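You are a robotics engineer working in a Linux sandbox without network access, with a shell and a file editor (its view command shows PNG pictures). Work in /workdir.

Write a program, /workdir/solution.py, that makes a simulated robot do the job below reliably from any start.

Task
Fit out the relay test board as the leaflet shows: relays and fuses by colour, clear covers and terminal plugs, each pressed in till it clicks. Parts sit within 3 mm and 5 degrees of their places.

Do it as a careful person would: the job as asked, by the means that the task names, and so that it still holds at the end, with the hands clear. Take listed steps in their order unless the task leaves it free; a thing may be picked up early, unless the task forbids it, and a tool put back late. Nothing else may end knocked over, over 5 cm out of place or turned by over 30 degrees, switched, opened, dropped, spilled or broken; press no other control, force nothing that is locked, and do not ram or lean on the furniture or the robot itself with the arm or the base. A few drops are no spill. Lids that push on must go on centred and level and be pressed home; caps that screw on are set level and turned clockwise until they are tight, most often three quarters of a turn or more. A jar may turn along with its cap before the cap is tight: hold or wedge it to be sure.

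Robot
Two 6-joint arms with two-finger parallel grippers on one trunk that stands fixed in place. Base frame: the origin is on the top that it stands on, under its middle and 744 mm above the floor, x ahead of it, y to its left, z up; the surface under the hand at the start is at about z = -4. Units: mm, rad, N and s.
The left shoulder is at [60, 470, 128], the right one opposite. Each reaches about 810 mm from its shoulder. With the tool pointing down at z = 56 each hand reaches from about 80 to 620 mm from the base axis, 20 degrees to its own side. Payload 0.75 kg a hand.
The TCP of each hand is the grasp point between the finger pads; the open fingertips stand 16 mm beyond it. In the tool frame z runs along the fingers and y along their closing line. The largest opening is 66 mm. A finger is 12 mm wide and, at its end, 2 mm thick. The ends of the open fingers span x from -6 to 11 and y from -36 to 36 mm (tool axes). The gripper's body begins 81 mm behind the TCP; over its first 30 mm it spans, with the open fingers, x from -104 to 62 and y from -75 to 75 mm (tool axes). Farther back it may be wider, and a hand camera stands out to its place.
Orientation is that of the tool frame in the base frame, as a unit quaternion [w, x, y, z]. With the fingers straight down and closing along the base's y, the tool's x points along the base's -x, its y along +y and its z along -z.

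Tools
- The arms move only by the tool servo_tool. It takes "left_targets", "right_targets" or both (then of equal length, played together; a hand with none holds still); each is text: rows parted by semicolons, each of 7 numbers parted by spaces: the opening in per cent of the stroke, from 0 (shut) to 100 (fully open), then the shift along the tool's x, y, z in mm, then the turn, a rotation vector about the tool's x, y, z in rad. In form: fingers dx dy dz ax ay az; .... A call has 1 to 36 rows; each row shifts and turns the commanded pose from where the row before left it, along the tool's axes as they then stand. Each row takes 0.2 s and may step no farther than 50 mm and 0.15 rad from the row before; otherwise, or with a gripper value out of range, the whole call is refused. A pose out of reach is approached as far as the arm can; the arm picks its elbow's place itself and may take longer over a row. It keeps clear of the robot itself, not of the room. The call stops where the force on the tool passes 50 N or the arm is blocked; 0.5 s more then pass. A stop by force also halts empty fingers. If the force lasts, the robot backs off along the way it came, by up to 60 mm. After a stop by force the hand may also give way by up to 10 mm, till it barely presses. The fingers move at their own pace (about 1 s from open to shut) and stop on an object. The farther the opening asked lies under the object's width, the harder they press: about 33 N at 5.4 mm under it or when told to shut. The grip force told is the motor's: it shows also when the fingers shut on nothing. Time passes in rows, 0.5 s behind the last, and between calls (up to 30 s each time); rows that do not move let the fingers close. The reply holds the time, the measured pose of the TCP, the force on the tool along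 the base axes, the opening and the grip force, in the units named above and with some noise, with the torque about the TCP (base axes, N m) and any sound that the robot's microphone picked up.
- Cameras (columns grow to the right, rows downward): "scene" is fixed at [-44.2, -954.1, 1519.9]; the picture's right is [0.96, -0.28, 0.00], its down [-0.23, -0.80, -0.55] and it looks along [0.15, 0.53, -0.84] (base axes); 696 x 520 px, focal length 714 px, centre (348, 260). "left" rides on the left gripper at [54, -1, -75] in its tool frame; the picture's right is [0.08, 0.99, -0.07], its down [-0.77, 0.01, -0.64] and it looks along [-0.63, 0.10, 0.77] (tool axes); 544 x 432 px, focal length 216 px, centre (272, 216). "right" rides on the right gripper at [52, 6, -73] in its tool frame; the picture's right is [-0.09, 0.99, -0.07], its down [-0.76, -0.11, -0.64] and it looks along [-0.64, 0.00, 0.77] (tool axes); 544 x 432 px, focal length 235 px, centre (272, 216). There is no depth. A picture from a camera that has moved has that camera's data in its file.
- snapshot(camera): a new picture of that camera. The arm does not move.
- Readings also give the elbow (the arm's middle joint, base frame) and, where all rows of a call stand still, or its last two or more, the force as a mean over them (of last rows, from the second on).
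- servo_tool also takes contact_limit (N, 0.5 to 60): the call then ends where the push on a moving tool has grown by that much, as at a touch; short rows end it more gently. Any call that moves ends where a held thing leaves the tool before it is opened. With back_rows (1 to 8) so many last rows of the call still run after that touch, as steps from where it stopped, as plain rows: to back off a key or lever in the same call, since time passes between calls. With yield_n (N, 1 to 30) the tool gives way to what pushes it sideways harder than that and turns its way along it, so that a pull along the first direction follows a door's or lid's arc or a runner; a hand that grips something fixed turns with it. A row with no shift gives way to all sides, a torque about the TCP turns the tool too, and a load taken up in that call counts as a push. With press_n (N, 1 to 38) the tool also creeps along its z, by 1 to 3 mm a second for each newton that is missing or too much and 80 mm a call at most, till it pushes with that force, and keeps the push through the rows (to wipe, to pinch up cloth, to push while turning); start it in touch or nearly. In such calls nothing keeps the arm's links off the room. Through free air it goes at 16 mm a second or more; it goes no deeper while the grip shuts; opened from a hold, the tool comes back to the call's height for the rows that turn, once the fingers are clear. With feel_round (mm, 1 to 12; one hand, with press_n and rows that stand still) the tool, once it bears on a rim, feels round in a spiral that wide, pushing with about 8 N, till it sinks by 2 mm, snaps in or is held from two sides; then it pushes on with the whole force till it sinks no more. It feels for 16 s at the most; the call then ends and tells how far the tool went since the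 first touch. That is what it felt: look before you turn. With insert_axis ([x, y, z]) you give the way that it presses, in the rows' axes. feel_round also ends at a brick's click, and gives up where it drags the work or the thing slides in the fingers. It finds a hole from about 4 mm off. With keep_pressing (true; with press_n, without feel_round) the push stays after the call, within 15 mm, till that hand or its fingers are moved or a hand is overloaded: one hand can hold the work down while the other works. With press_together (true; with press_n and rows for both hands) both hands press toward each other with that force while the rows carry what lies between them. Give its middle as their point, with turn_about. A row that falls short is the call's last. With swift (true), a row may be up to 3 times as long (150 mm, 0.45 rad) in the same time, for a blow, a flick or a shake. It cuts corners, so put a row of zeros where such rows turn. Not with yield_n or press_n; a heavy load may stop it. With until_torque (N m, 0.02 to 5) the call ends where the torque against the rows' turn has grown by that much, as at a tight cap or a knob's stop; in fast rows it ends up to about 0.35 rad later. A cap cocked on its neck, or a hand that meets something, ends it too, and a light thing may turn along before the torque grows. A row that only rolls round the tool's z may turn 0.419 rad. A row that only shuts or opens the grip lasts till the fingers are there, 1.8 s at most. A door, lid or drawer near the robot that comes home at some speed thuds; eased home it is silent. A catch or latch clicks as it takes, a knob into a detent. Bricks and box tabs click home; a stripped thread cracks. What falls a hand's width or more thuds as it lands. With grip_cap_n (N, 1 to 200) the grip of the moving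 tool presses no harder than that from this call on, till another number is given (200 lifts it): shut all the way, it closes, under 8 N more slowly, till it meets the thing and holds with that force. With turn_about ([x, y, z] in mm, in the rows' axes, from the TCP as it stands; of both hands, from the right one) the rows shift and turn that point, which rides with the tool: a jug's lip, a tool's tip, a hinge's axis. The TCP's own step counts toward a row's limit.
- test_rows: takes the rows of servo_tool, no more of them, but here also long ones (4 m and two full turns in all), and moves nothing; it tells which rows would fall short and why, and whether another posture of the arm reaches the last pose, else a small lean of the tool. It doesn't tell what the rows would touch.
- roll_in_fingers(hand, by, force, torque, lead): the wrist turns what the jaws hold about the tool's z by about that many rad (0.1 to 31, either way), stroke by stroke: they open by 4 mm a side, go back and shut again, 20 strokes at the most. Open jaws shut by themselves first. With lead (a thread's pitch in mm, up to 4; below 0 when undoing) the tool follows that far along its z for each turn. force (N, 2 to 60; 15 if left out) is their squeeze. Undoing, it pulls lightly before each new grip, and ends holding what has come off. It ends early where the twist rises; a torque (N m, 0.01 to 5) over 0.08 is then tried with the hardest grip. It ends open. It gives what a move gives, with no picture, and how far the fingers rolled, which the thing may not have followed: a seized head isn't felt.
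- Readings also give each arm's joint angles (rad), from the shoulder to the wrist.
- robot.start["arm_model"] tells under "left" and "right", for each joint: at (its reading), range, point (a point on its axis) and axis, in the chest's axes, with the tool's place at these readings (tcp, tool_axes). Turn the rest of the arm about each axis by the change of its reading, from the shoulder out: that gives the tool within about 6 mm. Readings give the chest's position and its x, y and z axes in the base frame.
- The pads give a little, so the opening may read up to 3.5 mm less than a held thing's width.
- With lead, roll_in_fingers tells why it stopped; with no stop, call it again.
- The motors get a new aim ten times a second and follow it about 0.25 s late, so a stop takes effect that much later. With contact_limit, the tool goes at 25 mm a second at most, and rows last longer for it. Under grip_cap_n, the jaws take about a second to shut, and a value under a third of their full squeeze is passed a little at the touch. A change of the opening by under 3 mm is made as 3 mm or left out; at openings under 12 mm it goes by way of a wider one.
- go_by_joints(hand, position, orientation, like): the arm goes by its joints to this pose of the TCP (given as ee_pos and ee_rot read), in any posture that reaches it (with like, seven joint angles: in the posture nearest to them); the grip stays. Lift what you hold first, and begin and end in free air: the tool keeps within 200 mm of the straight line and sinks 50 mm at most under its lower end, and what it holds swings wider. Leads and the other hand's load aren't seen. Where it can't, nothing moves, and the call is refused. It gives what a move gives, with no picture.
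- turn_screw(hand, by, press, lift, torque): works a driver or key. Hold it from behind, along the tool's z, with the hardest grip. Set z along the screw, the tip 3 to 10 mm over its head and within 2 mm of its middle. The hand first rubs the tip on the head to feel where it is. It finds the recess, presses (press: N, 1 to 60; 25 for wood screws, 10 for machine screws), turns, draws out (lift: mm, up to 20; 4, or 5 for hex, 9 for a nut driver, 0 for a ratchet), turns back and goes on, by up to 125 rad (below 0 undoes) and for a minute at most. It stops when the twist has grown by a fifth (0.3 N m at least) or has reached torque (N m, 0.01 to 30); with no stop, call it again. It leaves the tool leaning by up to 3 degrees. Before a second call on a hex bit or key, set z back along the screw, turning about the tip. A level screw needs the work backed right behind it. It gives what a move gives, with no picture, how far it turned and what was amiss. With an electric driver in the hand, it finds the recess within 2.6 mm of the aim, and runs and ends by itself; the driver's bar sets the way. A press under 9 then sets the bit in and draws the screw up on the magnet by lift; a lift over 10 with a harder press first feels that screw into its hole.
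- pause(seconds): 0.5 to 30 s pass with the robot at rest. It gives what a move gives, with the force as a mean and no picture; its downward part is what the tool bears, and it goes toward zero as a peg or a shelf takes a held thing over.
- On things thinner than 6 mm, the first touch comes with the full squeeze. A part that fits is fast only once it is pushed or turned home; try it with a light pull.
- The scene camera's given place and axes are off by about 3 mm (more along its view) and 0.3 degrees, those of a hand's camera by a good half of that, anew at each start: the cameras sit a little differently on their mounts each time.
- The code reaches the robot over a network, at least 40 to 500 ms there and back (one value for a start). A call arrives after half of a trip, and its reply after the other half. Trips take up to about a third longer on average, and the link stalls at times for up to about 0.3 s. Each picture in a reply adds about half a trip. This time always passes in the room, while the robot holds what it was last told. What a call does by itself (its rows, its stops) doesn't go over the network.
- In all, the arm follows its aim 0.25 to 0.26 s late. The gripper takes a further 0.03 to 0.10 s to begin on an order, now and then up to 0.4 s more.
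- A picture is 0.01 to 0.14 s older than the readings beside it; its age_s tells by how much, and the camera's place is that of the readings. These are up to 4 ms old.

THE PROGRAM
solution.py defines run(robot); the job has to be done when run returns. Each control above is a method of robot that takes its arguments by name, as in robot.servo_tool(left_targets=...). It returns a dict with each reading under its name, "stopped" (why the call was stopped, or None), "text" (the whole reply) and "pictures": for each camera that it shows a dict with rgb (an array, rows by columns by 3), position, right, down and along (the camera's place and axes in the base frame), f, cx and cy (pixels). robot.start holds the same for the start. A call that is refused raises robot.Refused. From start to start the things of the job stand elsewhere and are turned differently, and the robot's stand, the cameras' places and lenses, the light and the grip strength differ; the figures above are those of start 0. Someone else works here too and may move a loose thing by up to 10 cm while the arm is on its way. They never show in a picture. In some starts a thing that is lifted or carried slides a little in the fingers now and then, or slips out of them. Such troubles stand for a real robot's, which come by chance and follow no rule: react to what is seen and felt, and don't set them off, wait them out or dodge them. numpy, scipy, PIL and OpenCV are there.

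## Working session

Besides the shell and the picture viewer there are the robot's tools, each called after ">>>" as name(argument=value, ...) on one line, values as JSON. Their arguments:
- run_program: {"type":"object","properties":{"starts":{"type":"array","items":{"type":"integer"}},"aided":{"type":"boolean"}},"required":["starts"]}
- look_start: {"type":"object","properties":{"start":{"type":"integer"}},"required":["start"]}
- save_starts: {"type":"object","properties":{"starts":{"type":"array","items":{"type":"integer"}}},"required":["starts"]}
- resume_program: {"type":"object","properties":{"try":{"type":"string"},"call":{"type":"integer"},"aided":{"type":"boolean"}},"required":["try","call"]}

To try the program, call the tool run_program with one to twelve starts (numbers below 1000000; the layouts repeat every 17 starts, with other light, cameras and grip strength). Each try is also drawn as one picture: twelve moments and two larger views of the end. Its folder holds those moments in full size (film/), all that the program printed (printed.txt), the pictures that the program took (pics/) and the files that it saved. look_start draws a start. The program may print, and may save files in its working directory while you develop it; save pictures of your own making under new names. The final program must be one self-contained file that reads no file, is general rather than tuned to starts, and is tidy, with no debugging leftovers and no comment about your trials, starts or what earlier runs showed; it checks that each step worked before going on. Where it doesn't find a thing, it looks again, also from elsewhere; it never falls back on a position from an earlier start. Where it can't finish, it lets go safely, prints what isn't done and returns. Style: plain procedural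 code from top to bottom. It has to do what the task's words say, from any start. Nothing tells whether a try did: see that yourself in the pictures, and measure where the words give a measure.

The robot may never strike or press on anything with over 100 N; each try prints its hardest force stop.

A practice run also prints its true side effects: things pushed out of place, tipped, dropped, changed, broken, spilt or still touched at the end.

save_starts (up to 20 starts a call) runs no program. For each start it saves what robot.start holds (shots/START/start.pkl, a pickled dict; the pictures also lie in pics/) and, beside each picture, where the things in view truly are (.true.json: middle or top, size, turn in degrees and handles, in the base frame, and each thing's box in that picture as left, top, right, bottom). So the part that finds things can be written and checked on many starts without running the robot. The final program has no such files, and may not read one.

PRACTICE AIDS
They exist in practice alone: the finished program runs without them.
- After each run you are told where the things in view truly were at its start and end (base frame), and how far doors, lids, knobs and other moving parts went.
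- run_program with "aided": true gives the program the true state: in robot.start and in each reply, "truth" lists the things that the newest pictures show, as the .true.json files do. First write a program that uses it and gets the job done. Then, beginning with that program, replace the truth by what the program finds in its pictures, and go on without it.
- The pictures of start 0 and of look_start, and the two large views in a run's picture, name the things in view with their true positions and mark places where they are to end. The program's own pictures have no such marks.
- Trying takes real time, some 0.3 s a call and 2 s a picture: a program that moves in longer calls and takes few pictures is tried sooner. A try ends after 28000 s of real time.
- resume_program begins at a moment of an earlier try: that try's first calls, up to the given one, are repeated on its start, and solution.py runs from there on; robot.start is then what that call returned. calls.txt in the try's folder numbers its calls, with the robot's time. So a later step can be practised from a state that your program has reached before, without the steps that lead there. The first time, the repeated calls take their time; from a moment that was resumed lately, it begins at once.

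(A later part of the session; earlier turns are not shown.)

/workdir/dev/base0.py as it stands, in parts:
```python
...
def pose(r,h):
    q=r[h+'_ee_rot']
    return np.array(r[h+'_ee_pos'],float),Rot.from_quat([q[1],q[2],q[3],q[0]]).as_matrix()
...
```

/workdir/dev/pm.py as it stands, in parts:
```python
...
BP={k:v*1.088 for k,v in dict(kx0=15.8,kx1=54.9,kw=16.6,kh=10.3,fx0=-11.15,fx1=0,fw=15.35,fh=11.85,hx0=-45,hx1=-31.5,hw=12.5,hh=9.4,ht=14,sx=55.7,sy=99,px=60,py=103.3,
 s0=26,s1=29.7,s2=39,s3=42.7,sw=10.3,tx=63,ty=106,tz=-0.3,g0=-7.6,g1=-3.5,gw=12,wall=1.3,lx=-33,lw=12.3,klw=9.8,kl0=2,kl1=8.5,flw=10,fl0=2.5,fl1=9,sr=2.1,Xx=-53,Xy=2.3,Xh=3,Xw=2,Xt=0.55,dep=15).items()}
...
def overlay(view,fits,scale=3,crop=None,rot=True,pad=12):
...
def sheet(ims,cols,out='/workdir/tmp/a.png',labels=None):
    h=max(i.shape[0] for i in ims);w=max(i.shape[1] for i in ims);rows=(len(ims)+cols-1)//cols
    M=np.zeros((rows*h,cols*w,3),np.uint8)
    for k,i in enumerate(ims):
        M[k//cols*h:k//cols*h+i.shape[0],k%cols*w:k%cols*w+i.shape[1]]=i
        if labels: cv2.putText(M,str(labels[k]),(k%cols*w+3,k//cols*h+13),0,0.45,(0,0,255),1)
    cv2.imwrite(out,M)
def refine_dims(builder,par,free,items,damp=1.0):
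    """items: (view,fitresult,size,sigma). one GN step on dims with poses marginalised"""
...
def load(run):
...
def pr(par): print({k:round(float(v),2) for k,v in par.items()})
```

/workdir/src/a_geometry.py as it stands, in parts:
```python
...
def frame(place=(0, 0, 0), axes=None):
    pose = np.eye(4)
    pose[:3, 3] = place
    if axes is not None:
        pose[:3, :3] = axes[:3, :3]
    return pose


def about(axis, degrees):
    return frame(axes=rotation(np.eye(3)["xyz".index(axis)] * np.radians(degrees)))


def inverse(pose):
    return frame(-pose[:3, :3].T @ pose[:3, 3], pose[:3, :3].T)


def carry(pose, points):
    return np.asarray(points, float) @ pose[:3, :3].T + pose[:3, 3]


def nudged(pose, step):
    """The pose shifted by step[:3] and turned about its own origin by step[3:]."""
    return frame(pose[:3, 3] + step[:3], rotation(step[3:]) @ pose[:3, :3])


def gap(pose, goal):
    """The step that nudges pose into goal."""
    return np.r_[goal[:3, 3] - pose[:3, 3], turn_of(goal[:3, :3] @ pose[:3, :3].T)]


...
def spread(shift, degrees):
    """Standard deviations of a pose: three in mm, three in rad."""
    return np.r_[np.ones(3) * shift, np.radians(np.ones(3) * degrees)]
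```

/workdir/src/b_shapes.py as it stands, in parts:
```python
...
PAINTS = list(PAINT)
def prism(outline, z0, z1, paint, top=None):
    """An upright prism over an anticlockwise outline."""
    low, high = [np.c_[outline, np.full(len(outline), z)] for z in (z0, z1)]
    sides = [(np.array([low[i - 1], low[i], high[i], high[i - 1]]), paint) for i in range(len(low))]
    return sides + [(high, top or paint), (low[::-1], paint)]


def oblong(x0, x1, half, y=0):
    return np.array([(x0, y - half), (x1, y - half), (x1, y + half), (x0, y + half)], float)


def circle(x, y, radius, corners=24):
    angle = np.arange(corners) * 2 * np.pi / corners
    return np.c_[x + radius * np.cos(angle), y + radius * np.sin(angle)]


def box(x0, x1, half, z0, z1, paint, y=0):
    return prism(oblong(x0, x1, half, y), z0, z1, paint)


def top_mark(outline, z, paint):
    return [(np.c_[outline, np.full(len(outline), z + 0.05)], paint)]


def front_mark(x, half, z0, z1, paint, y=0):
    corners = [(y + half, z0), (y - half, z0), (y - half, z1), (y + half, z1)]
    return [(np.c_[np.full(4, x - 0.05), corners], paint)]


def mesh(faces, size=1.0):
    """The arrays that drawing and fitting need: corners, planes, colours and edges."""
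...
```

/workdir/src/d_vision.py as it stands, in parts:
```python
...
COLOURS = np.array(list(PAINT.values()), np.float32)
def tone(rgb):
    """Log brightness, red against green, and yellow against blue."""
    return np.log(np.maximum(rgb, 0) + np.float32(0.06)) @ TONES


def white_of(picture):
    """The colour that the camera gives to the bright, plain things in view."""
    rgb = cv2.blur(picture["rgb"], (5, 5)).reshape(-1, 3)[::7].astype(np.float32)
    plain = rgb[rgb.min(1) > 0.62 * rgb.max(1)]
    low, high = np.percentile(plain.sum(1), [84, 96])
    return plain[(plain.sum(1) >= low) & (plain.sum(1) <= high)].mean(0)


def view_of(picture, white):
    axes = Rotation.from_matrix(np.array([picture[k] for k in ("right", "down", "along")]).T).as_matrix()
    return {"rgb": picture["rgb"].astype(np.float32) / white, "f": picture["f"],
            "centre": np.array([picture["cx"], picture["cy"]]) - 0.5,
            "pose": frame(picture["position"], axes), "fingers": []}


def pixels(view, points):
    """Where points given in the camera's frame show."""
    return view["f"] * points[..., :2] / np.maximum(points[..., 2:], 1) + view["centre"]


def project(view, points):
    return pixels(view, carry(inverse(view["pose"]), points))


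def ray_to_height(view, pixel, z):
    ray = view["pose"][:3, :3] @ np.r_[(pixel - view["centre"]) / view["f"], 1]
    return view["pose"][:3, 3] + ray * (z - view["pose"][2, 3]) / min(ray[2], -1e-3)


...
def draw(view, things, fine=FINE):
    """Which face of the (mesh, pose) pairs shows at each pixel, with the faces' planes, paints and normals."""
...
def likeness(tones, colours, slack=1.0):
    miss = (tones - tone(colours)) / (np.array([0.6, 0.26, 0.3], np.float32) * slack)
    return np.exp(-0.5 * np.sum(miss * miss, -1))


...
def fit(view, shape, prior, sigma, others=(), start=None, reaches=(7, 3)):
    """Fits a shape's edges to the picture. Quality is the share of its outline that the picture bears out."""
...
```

View /workdir/tmp/a.png

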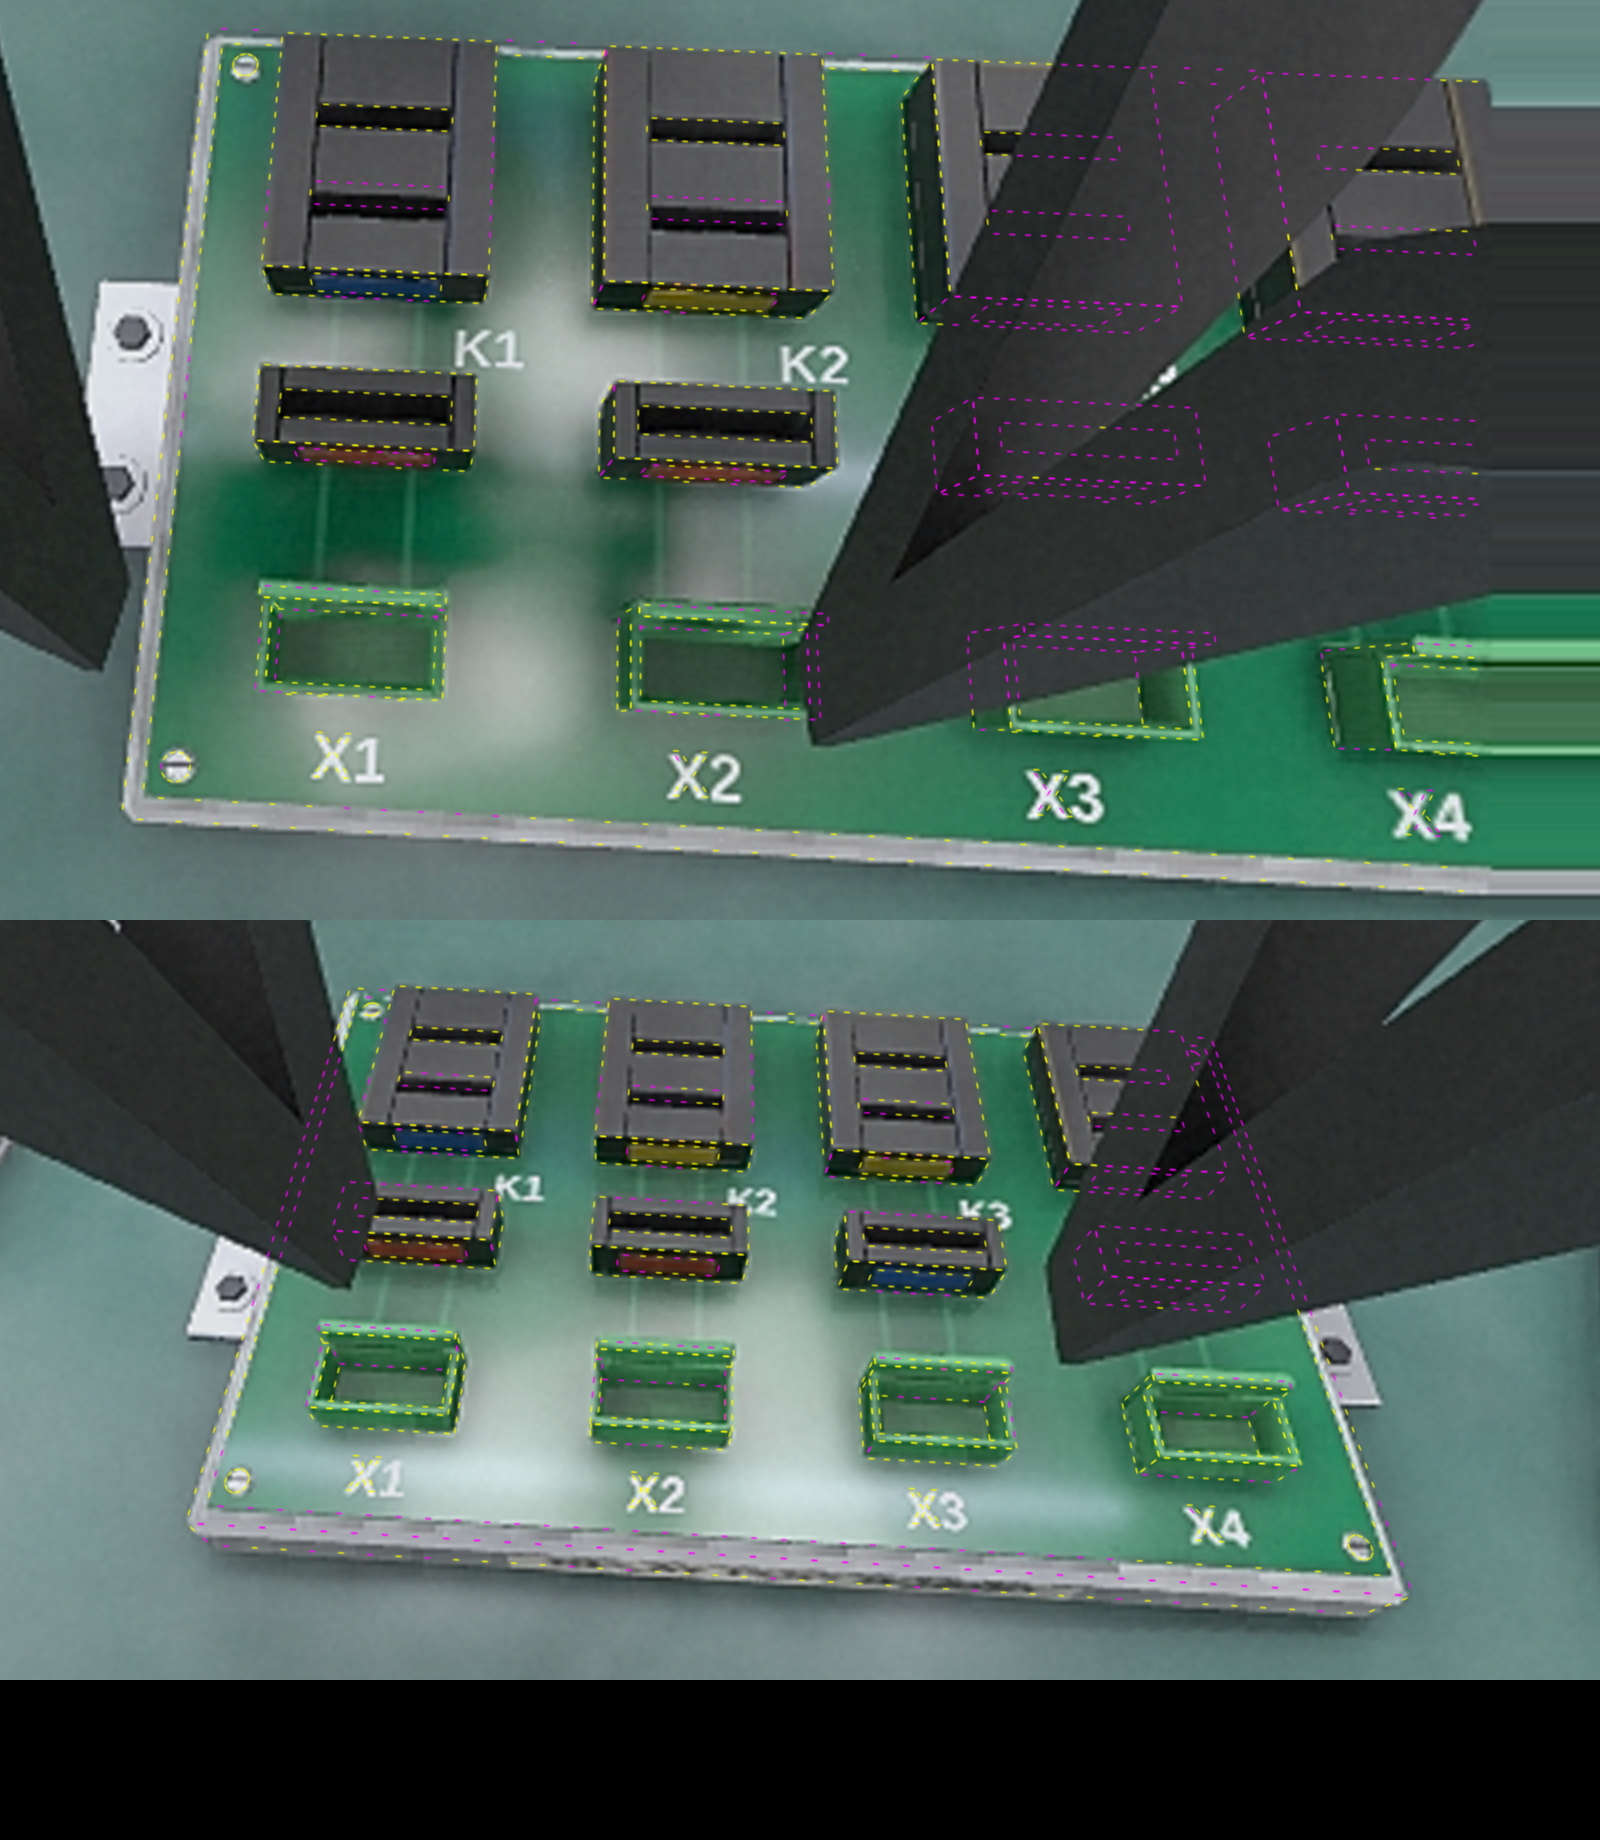

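```bash
cd /workdir
cat > tmp/a.py <<'E'
exec(open('dev/pm.py').read())
sys.path.insert(0,'dev');import kin
st,V=load('003_start0')
T=frame(*kin.pose(st,'left'));v=view_of(st['pictures']['left'],1);X=inverse(T)@v['pose'];print(X)
def bp(u,w,ax,val):
    p=np.array([544-u/1.8-.5,432-w/1.8-.5]);d=X[:3,:3]@np.r_[(p-v['centre'])/v['f'],1];return X[:3,3]+d*(val-X[ax,3])/d[ax]
for u,w,y in((397,471,34),(404,438,33),(288,105,33),(280,123,33),(378,412,33),(660,482,-34),(652,447,-33),(790,68,-33),(808,92,-33),(684,420,-33)): print(u,w,bp(u,w,1,y))
for z in (-10,-25,-40): print(bp(150,362,2,z),bp(0,353,2,z),bp(979,385,2,z))
for u,w in ((397,471),(404,438),(660,482),(652,447)): print(bp(u,w,2,16))
for i in range(0,20,3):
    s=pickle.load(open(f'shots/{i}/start.pkl','rb'))
    print([(inverse(frame(*kin.pose(s,h)))@view_of(s['pictures'][h],1)['pose'])[:3,3] for h in('left','right')],[white_of(p).round() for p in s['pictures'].values()])
E
python3 tmp/a.py
```

```text
[[  0.08  -0.77  -0.63  53.75]
 [  0.99   0.01   0.1   -0.81]
 [ -0.07  -0.64   0.77 -75.48]
 [  0.     0.     0.     1.  ]]
397 471 [ 7.08 34.   16.1 ]
404 438 [-1.01 33.   12.58]
288 105 [ -8.53  33.   -61.02]
280 123 [ -4.68  33.   -60.01]
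378 412 [ 4.44 33.   -6.84]
660 482 [  6.17 -34.    18.79]
652 447 [ -2.53 -33.    16.22]
790 68 [-11.54 -33.   -60.72]
808 92 [ -5.16 -33.   -59.76]
684 420 [  4.13 -33.    -5.69]
[ -7.47  95.15 -10.  ] [-10.45 142.12 -10.  ] [ -2.69 -88.93 -10.  ]
[  6.55  73.16 -25.  ] [  4.25 109.38 -25.  ] [ 10.24 -68.74 -25.  ]
[ 20.58  51.18 -40.  ] [ 18.96  76.63 -40.  ] [ 23.17 -48.56 -40.  ]
[ 7.13 33.96 16.  ]
[-3.14 34.31 16.  ]
[  7.57 -33.02  16.  ]
[ -2.4  -32.92  16.  ]
[array([ 53.75,  -0.81, -75.48]), array([ 51.3 ,   6.67, -72.13])] [array([210., 196., 179.], dtype=float32), array([197., 176., 166.], dtype=float32), array([184., 163., 145.], dtype=float32)]
[array([ 47.91,  -6.34, -70.51]), array([ 43.65,   8.2 , -72.46])] [array([181., 177., 169.], dtype=float32), array([210., 206., 191.], dtype=float32), array([184., 181., 168.], dtype=float32)]
[array([ 42.17,  -8.12, -70.18]), array([ 46.68,   3.63, -69.67])] [array([230., 207., 196.], dtype=float32), array([217., 211., 188.], dtype=float32), array([215., 200., 182.], dtype=float32)]
[array([ 50.36,  -0.6 , -71.01]), array([ 52.49,   9.17, -74.47])] [array([163., 159., 158.], dtype=float32), array([200., 176., 183.], dtype=float32), array([183., 184., 182.], dtype=float32)]
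[array([ 52.37,   2.91, -71.25]), array([ 44.98,   7.38, -71.06])] [array([203., 210., 210.], dtype=float32), array([203., 196., 184.], dtype=float32), array([193., 196., 198.], dtype=float32)]
[array([ 49.73,  -2.7 , -70.55]), array([ 52.62,   3.03, -72.02])] [array([200., 183., 166.], dtype=float32), array([191., 180., 158.], dtype=float32), array([227., 219., 188.], dtype=float32)]
[array([ 50.85,   0.89, -74.29]), array([ 46.79,   0.94, -74.75])] [array([177., 186., 174.], dtype=float32), array([208., 202., 195.], dtype=float32), array([208., 199., 197.], dtype=float32)]
```

```bash
cd /workdir && cat >> dev/pm.py <<'E'
sys.path.insert(0,'/workdir/dev');import kin
BP['s0']-=2.4;BP['s1']-=2.4;BP['tz']=-1.5;BP['Xh']=3.3;BP['Xw']=2.4;BP['Xx']=-58
RP=dict(bx=17,by=14,b0=6.5,b1=11,cx=-3.5,cr=11,fr=11.8,f0=12,c0=15,c1=33,f1=36,f2=37.3,a0=-8,a1=11,aw=7,az=39.3,y0=9,yw=8,k0=12,k1=13.5,kw=10,kz=38,s0=14,s1=15,sw=2,sy=7.5,sz=40,lw=9,l0=7,l1=10.5)
def relay_p(d,col='blue'):
    p=NS(**d)
    F=box(-p.bx,p.bx,p.by,p.b0,p.b1,'black')+front_mark(-p.bx,p.lw,p.l0,p.l1,'metal')
    for r,z0,z1,c in ((p.fr,p.b1,p.f0,'cream'),(p.cr,p.f0,p.c0,'copper'),(p.cr,p.c0,p.c1,col),(p.cr,p.c1,p.f1,'copper'),(p.fr,p.f1,p.f2,'cream')):
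        F+=prism(circle(p.cx,0,r),z0,z1,c)[:None if c=='cream' else -2]
    F+=box(p.a0,p.a1,p.aw,p.f2,p.az,'iron')+box(p.y0,p.a1,p.yw,p.b1,p.f2,'black')+box(p.k0,p.k1,p.kw,p.b1,p.kz,'black')
    for y in(-1,0,1): F+=box(p.s0,p.s1,p.sw,p.b1,p.sz,'copper',y*p.sy)
    return F
FP=dict(bx=3.8,by=14,b0=10,b1=30,cx=4.5,cy=14.5,cz=32.2,ty=10.5,tw=1.1,tx=1.1)
def fuse_p(d,col='red'):
    p=NS(**d);F=box(-p.bx,p.bx,p.by,p.b0,p.b1,col)+box(-p.cx,p.cx,p.cy,p.b1,p.cz,col)
    for s in(1,-1): F+=top_mark(oblong(-p.tx,p.tx,p.tw,s*p.ty),p.cz,'metal')
    return F
GP=dict(bx=8.5,by=12,b0=9,b1=25.2,sx=1.5,sy=7,sr=2.7,mr=1.9,hy=7,hw=2.3,h0=12,h1=18)
def plug_p(d,col=None):
    p=NS(**d);F=box(-p.bx,p.bx,p.by,p.b0,p.b1,'green')
    for s in(1,0,-1): F+=top_mark(circle(p.sx,s*p.sy,p.sr,12),p.b1,'black')+top_mark(circle(p.sx,s*p.sy,p.mr,12),p.b1+0.05,'metal')+front_mark(-p.bx,p.hw,p.h0,p.h1,'black',s*p.hy)
    return F
CP=dict(bx=19.5,by=16.5,h=39.3)
def cover_p(d,col=None):
    p=NS(**d);return box(-p.bx,p.bx,p.by,0,p.h,'clear')
KIND={'relay':(relay_p,RP),'fuse':(fuse_p,FP),'plug':(plug_p,GP),'cover':(cover_p,CP)}
def truth_parts(things):
    out=[]
    for t in things:
        k=t['name'].split()[-1]
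        if k in KIND: out.append((k,t['name'].split()[0],frame([*t['centre'][:2],t['centre'][2]-t['size'][2]/2],about('z',t['yaw']+90))))
    return out
def hull_faces(points,paint):
    points=np.array(points,float);h=ConvexHull(points);F=[]
    for tri,eq in zip(h.simplices,h.equations):
        t=points[tri]
        F.append((t if np.cross(t[1]-t[0],t[2]-t[0])@eq[:3]>0 else t[::-1],paint))
    return F
NP_=dict(xa=7,xb=-3,t=1,xc=12,xd=-10,xe=19,ye=55,xf=-10,zt=16)
def finger_p(d,width=66.):
    p=NS(**d);F=[]
    tip=np.array([(p.xa,0,p.zt),(p.xb,0,p.zt),(p.xb,p.t,p.zt),(p.xa,p.t,p.zt)],float)
    root=np.array([(p.xc,0,-61),(p.xd,0,-61),(p.xf,p.ye*1.4,-61),(p.xe,p.ye,-40)],float)
    for s in (1,-1):
        A,B=[(q+(0,width/2,0))*(1,s,1) for q in (tip,root)]
        T=[np.array([A[i-1],A[i],B[i]]) for i in range(4)]+[np.array([A[i-1],B[i],B[i-1]]) for i in range(4)]+[A[::-1],B[:3],B[[0,2,3]]]
        F+=[(t[::s],'finger') for t in T]
        F+=box(-12,22,45,-85,-42,'finger',s*(width/2+55))
    return F
E
cat > tmp/a.py <<'E'
exec(open('dev/pm.py').read())
ims=[];lab=[]
st,V=load('005_start17')
parts=truth_parts(V[-1]['truth'])
for k,want in ((13,2),(14,2),(12,3),(10,3),(15,6),(29,13),(30,8),(31,10),(31,12),(28,13)):
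    v=V[k];T=frame(*kin.pose(v['read'],v['cam']));v['fingers']=[(mesh(finger_p(NP_)),T)]
    kind,col,P=parts[want];M=mesh(KIND[kind][0](KIND[kind][1],col),0.93)
    P=nudged(P,np.r_[0,0,0,np.radians([2,0,0])])
    r=max((fit(v,M,P,spread(12,4),start=frame([dx,dy,0])@P,reaches=(10,5,3)) for dx in(-12,0,12) for dy in (-12,0,12)),key=lambda r:r['quality'])
    print(k,kind,round(r['quality'],2),gap(parts[want][2],r['pose'])*[1,1,1,57,57,57])
    ims.append(overlay(v,[r],4,(98,110)));lab.append(k)
sheet(ims,5,labels=lab)
E
python3 tmp/a.py
```

```text
13 relay 0.27 [ 3.96  0.7   1.37 -2.55 -1.01 -7.5 ]
14 relay 0.39 [12.26  0.1   8.47  2.32 -2.01 -4.  ]
12 relay 0.14 [11.38 -5.32  2.01  2.6  -0.33 -3.62]
10 relay 0.36 [ 1.66  6.06  2.39  1.28 -1.44 -3.94]
15 cover 0.82 [ 2.31  2.99  2.15  2.06 -1.55 -4.63]
29 plug 0.54 [-6.78  2.4  -1.26 -0.09  2.87  0.53]
30 fuse 0.47 [ 1.76  4.16  0.07 -0.81 -3.    0.29]
31 fuse 0.5 [-0.12  2.44 -4.34 -1.23 -0.35  0.27]
31 plug 0.54 [-3.57  1.84 -1.24 -0.6   0.47  2.16]
28 plug 0.38 [ 0.82 12.46  5.53  1.56  3.81  1.19]
```

View /workdir/tmp/a.png

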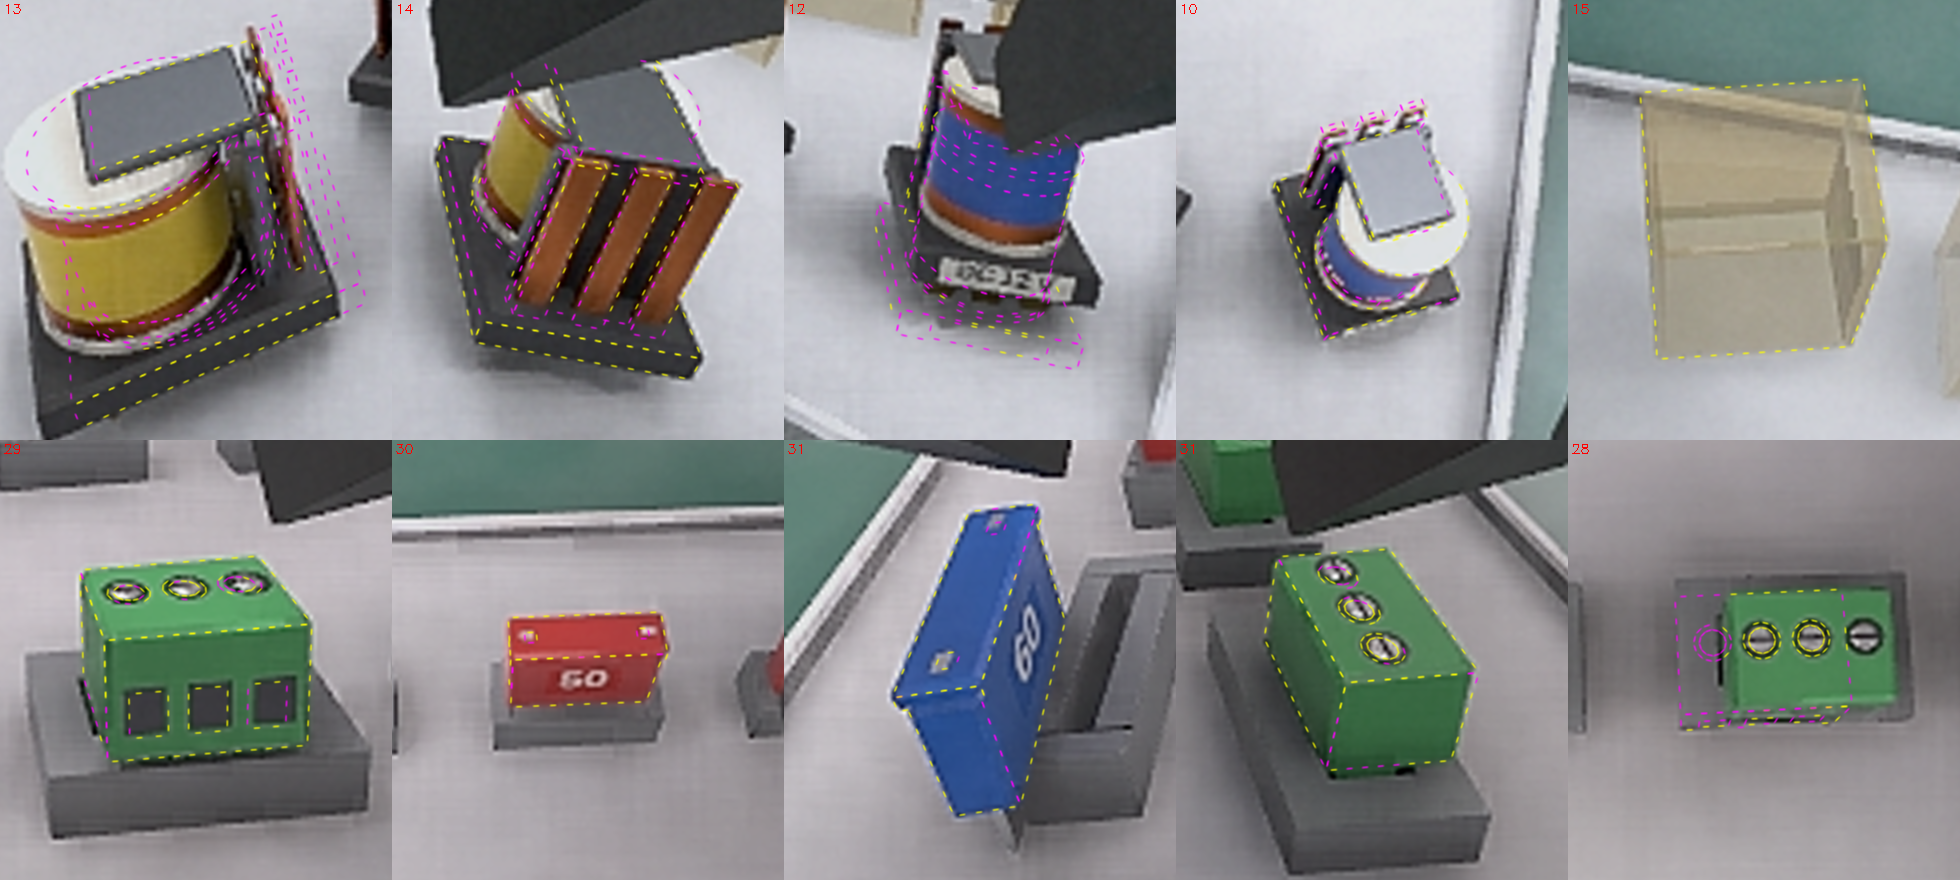

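```bash
cd /workdir && cat >> src/d_vision.py <<'E'
def paint_maps(view):
    """How much each pixel looks like each paint; pixels behind the fingers are undecided."""
    if "maps" not in view:
        tones = tone(cv2.GaussianBlur(view["rgb"], (0, 0), 0.8))
        view["maps"] = np.array([likeness(tones, 0.85 * colour, 1.2) for colour in COLOURS])
        view["hidden"] = np.zeros(tones.shape[:2], bool)
        if view["fingers"]:
            view["hidden"] = draw(view, view["fingers"], 1)[0] >= 0
        view["maps"][:, view["hidden"]] = 0.25
    return view["maps"]


def slide(view, shape, pose, reach):
    """Slides a shape across the picture to where its colours match best; gives the pose and the match."""
    maps = paint_maps(view)
    shown, _, paints, _ = draw(view, [(shape, pose)], 1)
    inside = (shown >= 0).astype(np.uint8)
    rows, columns = np.nonzero(cv2.dilate(inside, np.ones((7, 7), np.uint8)))
    if inside.sum() < 20:
        return pose, 0.0
    chosen = np.random.default_rng(0).permutation(len(rows))[:500]
    rows, columns = rows[chosen], columns[chosen]
    paint = paints[shown[rows, columns]]
    counts = np.bincount(paint[paint >= 0], minlength=len(PAINTS))
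    weight = np.where(paint >= 0, 1 / np.sqrt(counts[paint] + 10), 0)
    weight = np.where(paint >= 0, weight / weight.sum(), -0.3 / max(np.sum(paint < 0), 1))
    paint = np.where(paint >= 0, paint, counts.argmax())
    best = np.zeros(2, int)
    for stride, span in ((max(int(reach / 9), 1), 9), (1, 2)):
        shifts = best + stride * np.mgrid[-span:span + 1, -span:span + 1].reshape(2, -1).T
        scores = maps[paint, (rows + shifts[:, 1:]).clip(0, maps.shape[1] - 1),
                      (columns + shifts[:, :1]).clip(0, maps.shape[2] - 1)] @ weight
        best = shifts[scores.argmax()]
    middle = carry(pose, shape["corners"].mean(0))
    return frame(ray_to_height(view, project(view, middle) + best, middle[2]) - middle) @ pose, float(scores.max())


E
cat > tmp/fitdims.py <<'E'
exec(open('dev/pm.py').read())
RP.update(s0=12.5,s1=13.5,k0=10.8,k1=12,a1=10,a0=-7.5,y0=8,cx=-4.3,sy=7)
# fingers
items=[]
VV=[]
for i in range(20):
    s=pickle.load(open(f'shots/{i}/start.pkl','rb'))
    for h in('left','right'): VV.append((view_of(s['pictures'][h],white_of(s['pictures'][h])),frame(*kin.pose(s,h))))
par=NP_
runs=[load(r)[1] for r in('003_start0','005_start17','005_start34')]
for V in runs:
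    for v in V:
        if v['cam']!='scene': v['fingers']=[(mesh(finger_p(par)),frame(*kin.pose(v['read'],v['cam'])))]
for kind in sys.argv[1:]:
    if kind=='board':
        b=board_p;par=BP;free=list(par)
    else:
        b,par=KIND[kind];free=[k for k in par if k not in {'relay':('b0','by'),'fuse':('cz','cy'),'plug':('b1','by'),'cover':('by',)}[kind]]
    obs=[]
    for V in runs:
        parts=[('board',None,frame([262,0,13],about('z',4)))] if kind=='board' else truth_parts(V[-1]['truth'])
        for v in V:
            if v['cam']=='scene': continue
            for k,col,P in parts:
                if k!=kind: continue
                c=carry(inverse(v['pose'])@P,[0,0,15]);u=pixels(v,c)
                if c[2]<30 or np.linalg.norm(c)>(260 if k=='board' else 185) or not(40<u[0]<500 and 30<u[1]<400): continue
                paint_maps(v)
                if k!='board' and v['hidden'][int(u[1]),int(u[0])]: continue
                M=mesh(b(par) if k=='board' else b(par,col),0.93)
                rs=[]
                for dz,yaw in ((-5,0),(5,0),(0,5),(0,-5)):
                    Q,sc=slide(v,M,frame([0,0,dz])@P@about('z',yaw),27)
                    rs.append(fit(v,M,Q,spread(12,4),reaches=(7,4,3)))
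                r=max(rs,key=lambda r:r['quality']);obs.append([v,r,col,P])
    print(kind,len(obs),np.sort([o[1]['quality'] for o in obs]))
    for it in range(10):
        thr=np.percentile([o[1]['quality'] for o in obs],20)
        par=refine_dims(b,par,free,[(v,r,0.93,spread(12,4)) for v,r,c,P in obs if r['quality']>thr])
        for o in obs: o[1]=fit(o[0],mesh(b(par) if kind=='board' else b(par,o[2]),0.93),o[3],spread(12,4),start=o[1]['pose'],reaches=(5,3) if it%3==0 else (3,))
    pr(par);print(np.sort([o[1]['quality'] for o in obs]))
    pickle.dump([(o[0]['cam'],o[0]['read'],o[0]['pose'],o[1]['pose'],o[1]['quality'],o[1]['information'],o[3]) for o in obs],open(f'tmp/obs_{kind}.pkl','wb'))
    obs.sort(key=lambda o:-o[1]['support'])
    if kind!='board': sheet([overlay(o[0],[o[1]],5,(78,90)) for o in obs[:10]],5,f'tmp/{kind}.png')
E
time python3 tmp/fitdims.py board relay fuse plug cover
```

```text
board 34 [0.17 0.21 0.26 0.4  0.41 0.42 0.42 0.43 0.45 0.47 0.5  0.52 0.52 0.53 0.53 0.54 0.54 0.54 0.55 0.55 0.55 0.56 0.56 0.56 0.57 0.57 0.58 0.59 0.59 0.59 0.6  0.6  0.6  0.6 ]
rms 0.503 q 0.547 maxstep 1.11 tz
rms 0.372 q 0.605 maxstep 0.66 tz
rms 0.345 q 0.613 maxstep 0.08 tz
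rms 0.347 q 0.614 maxstep 0.03 kl1
rms 0.343 q 0.617 maxstep 0.17 dep
rms 0.343 q 0.617 maxstep 0.02 dep
rms 0.343 q 0.617 maxstep 0.01 fl0
rms 0.342 q 0.617 maxstep 0.01 fl0
rms 0.343 q 0.617 maxstep 0.01 kl1
rms 0.342 q 0.617 maxstep 0.01 fl0
{'kx0': 17.48, 'kx1': 59.75, 'kw': 18.16, 'kh': 11.15, 'fx0': -11.76, 'fx1': 0.35, 'fw': 16.61, 'fh': 13.47, 'hx0': -48.45, 'hx1': -33.12, 'hw': 13.51, 'hh': 10.76, 'ht': 16.26, 'sx': 60.11, 'sy': 107.43, 'px': 65.14, 'py': 112.53, 's0': 26.71, 's1': 30.74, 's2': 42.76, 's3': 46.82, 'sw': 11.26, 'tx': 69.41, 'ty': 116.73, 'tz': -3.64, 'g0': -7.85, 'g1': -3.34, 'gw': 13.31, 'wall': 0.98, 'lx': -35.58, 'lw': 13.43, 'klw': 10.31, 'kl0': 1.56, 'kl1': 8.72, 'flw': 10.31, 'fl0': 2.65, 'fl1': 9.94, 'sr': 2.52, 'Xx': -57.96, 'Xy': 2.86, 'Xh': 3.4, 'Xw': 2.49, 'Xt': 0.92, 'dep': 16.11}
[0.23 0.26 0.45 0.46 0.47 0.48 0.51 0.52 0.56 0.57 0.59 0.6  0.6  0.61 0.61 0.61 0.61 0.61 0.61 0.61 0.61 0.62 0.62 0.62 0.62 0.63 0.63 0.64 0.64 0.66 0.66 0.66 0.67 0.67]
relay 22 [0.09 0.3  0.3  0.33 0.33 0.34 0.34 0.34 0.36 0.36 0.37 0.37 0.38 0.38 0.38 0.39 0.4  0.41 0.42 0.44 0.48 0.56]
rms 0.648 q 0.396 maxstep 1.36 c0
rms 0.511 q 0.451 maxstep 0.59 lw
rms 0.494 q 0.465 maxstep 0.51 lw
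rms 0.488 q 0.464 maxstep 0.17 lw
rms 0.475 q 0.466 maxstep 0.08 k0
rms 0.475 q 0.464 maxstep 0.05 a0
rms 0.473 q 0.467 maxstep 0.05 kz
rms 0.474 q 0.467 maxstep 0.05 s0
rms 0.473 q 0.467 maxstep 0.08 s0
rms 0.476 q 0.465 maxstep 0.05 sy
{'bx': 17.04, 'by': 14.0, 'b0': 6.5, 'b1': 12.29, 'cx': -3.92, 'cr': 11.03, 'fr': 12.12, 'f0': 13.64, 'c0': 17.3, 'c1': 31.49, 'f1': 35.46, 'f2': 37.03, 'a0': -7.6, 'a1': 10.52, 'aw': 7.87, 'az': 39.2, 'y0': 9.15, 'yw': 8.64, 'k0': 11.83, 'k1': 13.0, 'kw': 9.94, 'kz': 36.67, 's0': 13.16, 's1': 14.06, 'sw': 2.05, 'sy': 7.74, 'sz': 39.83, 'lw': 10.36, 'l0': 8.62, 'l1': 11.02}
[0.09 0.33 0.33 0.34 0.35 0.37 0.38 0.39 0.41 0.42 0.43 0.43 0.44 0.45 0.47 0.48 0.48 0.48 0.49 0.49 0.58 0.72]
fuse 35 [0.22 0.24 0.28 0.29 0.3  0.3  0.3  0.3  0.31 0.32 0.33 0.34 0.34 0.35 0.38 0.39 0.41 0.41 0.41 0.41 0.42 0.42 0.44 0.44 0.45 0.48 0.48 0.49 0.49 0.49 0.5  0.5  0.51 0.52 0.53]
rms 0.446 q 0.423 maxstep 0.53 ty
rms 0.401 q 0.441 maxstep 0.22 b0
rms 0.395 q 0.443 maxstep 0.29 b1
rms 0.399 q 0.443 maxstep 0.27 b1
rms 0.390 q 0.445 maxstep 0.23 b0
rms 0.385 q 0.445 maxstep 0.23 b1
rms 0.392 q 0.445 maxstep 0.08 b0
rms 0.388 q 0.443 maxstep 0.02 b0
rms 0.389 q 0.444 maxstep 0.02 b0
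rms 0.387 q 0.443 maxstep 0.07 b1
{'bx': 3.59, 'by': 14.32, 'b0': 11.32, 'b1': 30.26, 'cx': 4.42, 'cy': 14.5, 'cz': 32.2, 'ty': 11.4, 'tw': 1.36, 'tx': 0.96}
[0.24 0.26 0.29 0.3  0.3  0.3  0.3  0.31 0.32 0.32 0.33 0.35 0.35 0.36 0.37 0.39 0.41 0.41 0.42 0.42 0.43 0.44 0.48 0.48 0.49 0.49 0.5  0.51 0.53 0.54 0.54 0.55 0.55 0.55 0.57]
plug 35 [0.4  0.41 0.42 0.42 0.43 0.43 0.43 0.45 0.45 0.45 0.45 0.45 0.48 0.49 0.49 0.5  0.5  0.51 0.51 0.51 0.51 0.51 0.51 0.52 0.53 0.53 0.53 0.53 0.53 0.54 0.54 0.54 0.56 0.56 0.57]
rms 0.555 q 0.509 maxstep 0.57 h1
rms 0.395 q 0.568 maxstep 0.15 hy
rms 0.386 q 0.572 maxstep 0.05 b0
rms 0.386 q 0.570 maxstep 0.01 b0
rms 0.384 q 0.572 maxstep 0.01 h1
rms 0.388 q 0.570 maxstep 0.01 h0
rms 0.388 q 0.570 maxstep 0.01 h0
rms 0.393 q 0.570 maxstep 0.01 b0
rms 0.391 q 0.571 maxstep 0.01 b0
rms 0.389 q 0.570 maxstep 0.00 hy
{'bx': 8.29, 'by': 12.0, 'b0': 8.47, 'b1': 25.2, 'sx': 1.28, 'sy': 7.73, 'sr': 2.89, 'mr': 1.85, 'hy': 7.9, 'hw': 2.59, 'h0': 12.2, 'h1': 18.55}
[0.44 0.46 0.46 0.46 0.47 0.47 0.48 0.48 0.49 0.5  0.5  0.52 0.53 0.53 0.53 0.54 0.54 0.55 0.56 0.56 0.56 0.57 0.57 0.58 0.59 0.6  0.61 0.62 0.62 0.63 0.63 0.63 0.64 0.64 0.65]
cover 4 [0.62 0.63 0.71 0.73]
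rms 0.344 q 0.691 maxstep 0.39 h
rms 0.329 q 0.692 maxstep 0.71 h
rms 0.287 q 0.699 maxstep 0.38 h
rms 0.286 q 0.698 maxstep 0.20 h
rms 0.283 q 0.698 maxstep 0.11 h
rms 0.285 q 0.697 maxstep 0.12 h
rms 0.280 q 0.697 maxstep 0.03 bx
rms 0.281 q 0.699 maxstep 0.04 bx
rms 0.286 q 0.700 maxstep 0.02 h
rms 0.267 q 0.700 maxstep 0.04 bx
{'bx': 19.48, 'by': 16.5, 'h': 36.78}
[0.63 0.65 0.71 0.74]
real	1m4.925s
user	1m5.342s
sys	0m1.176s
```

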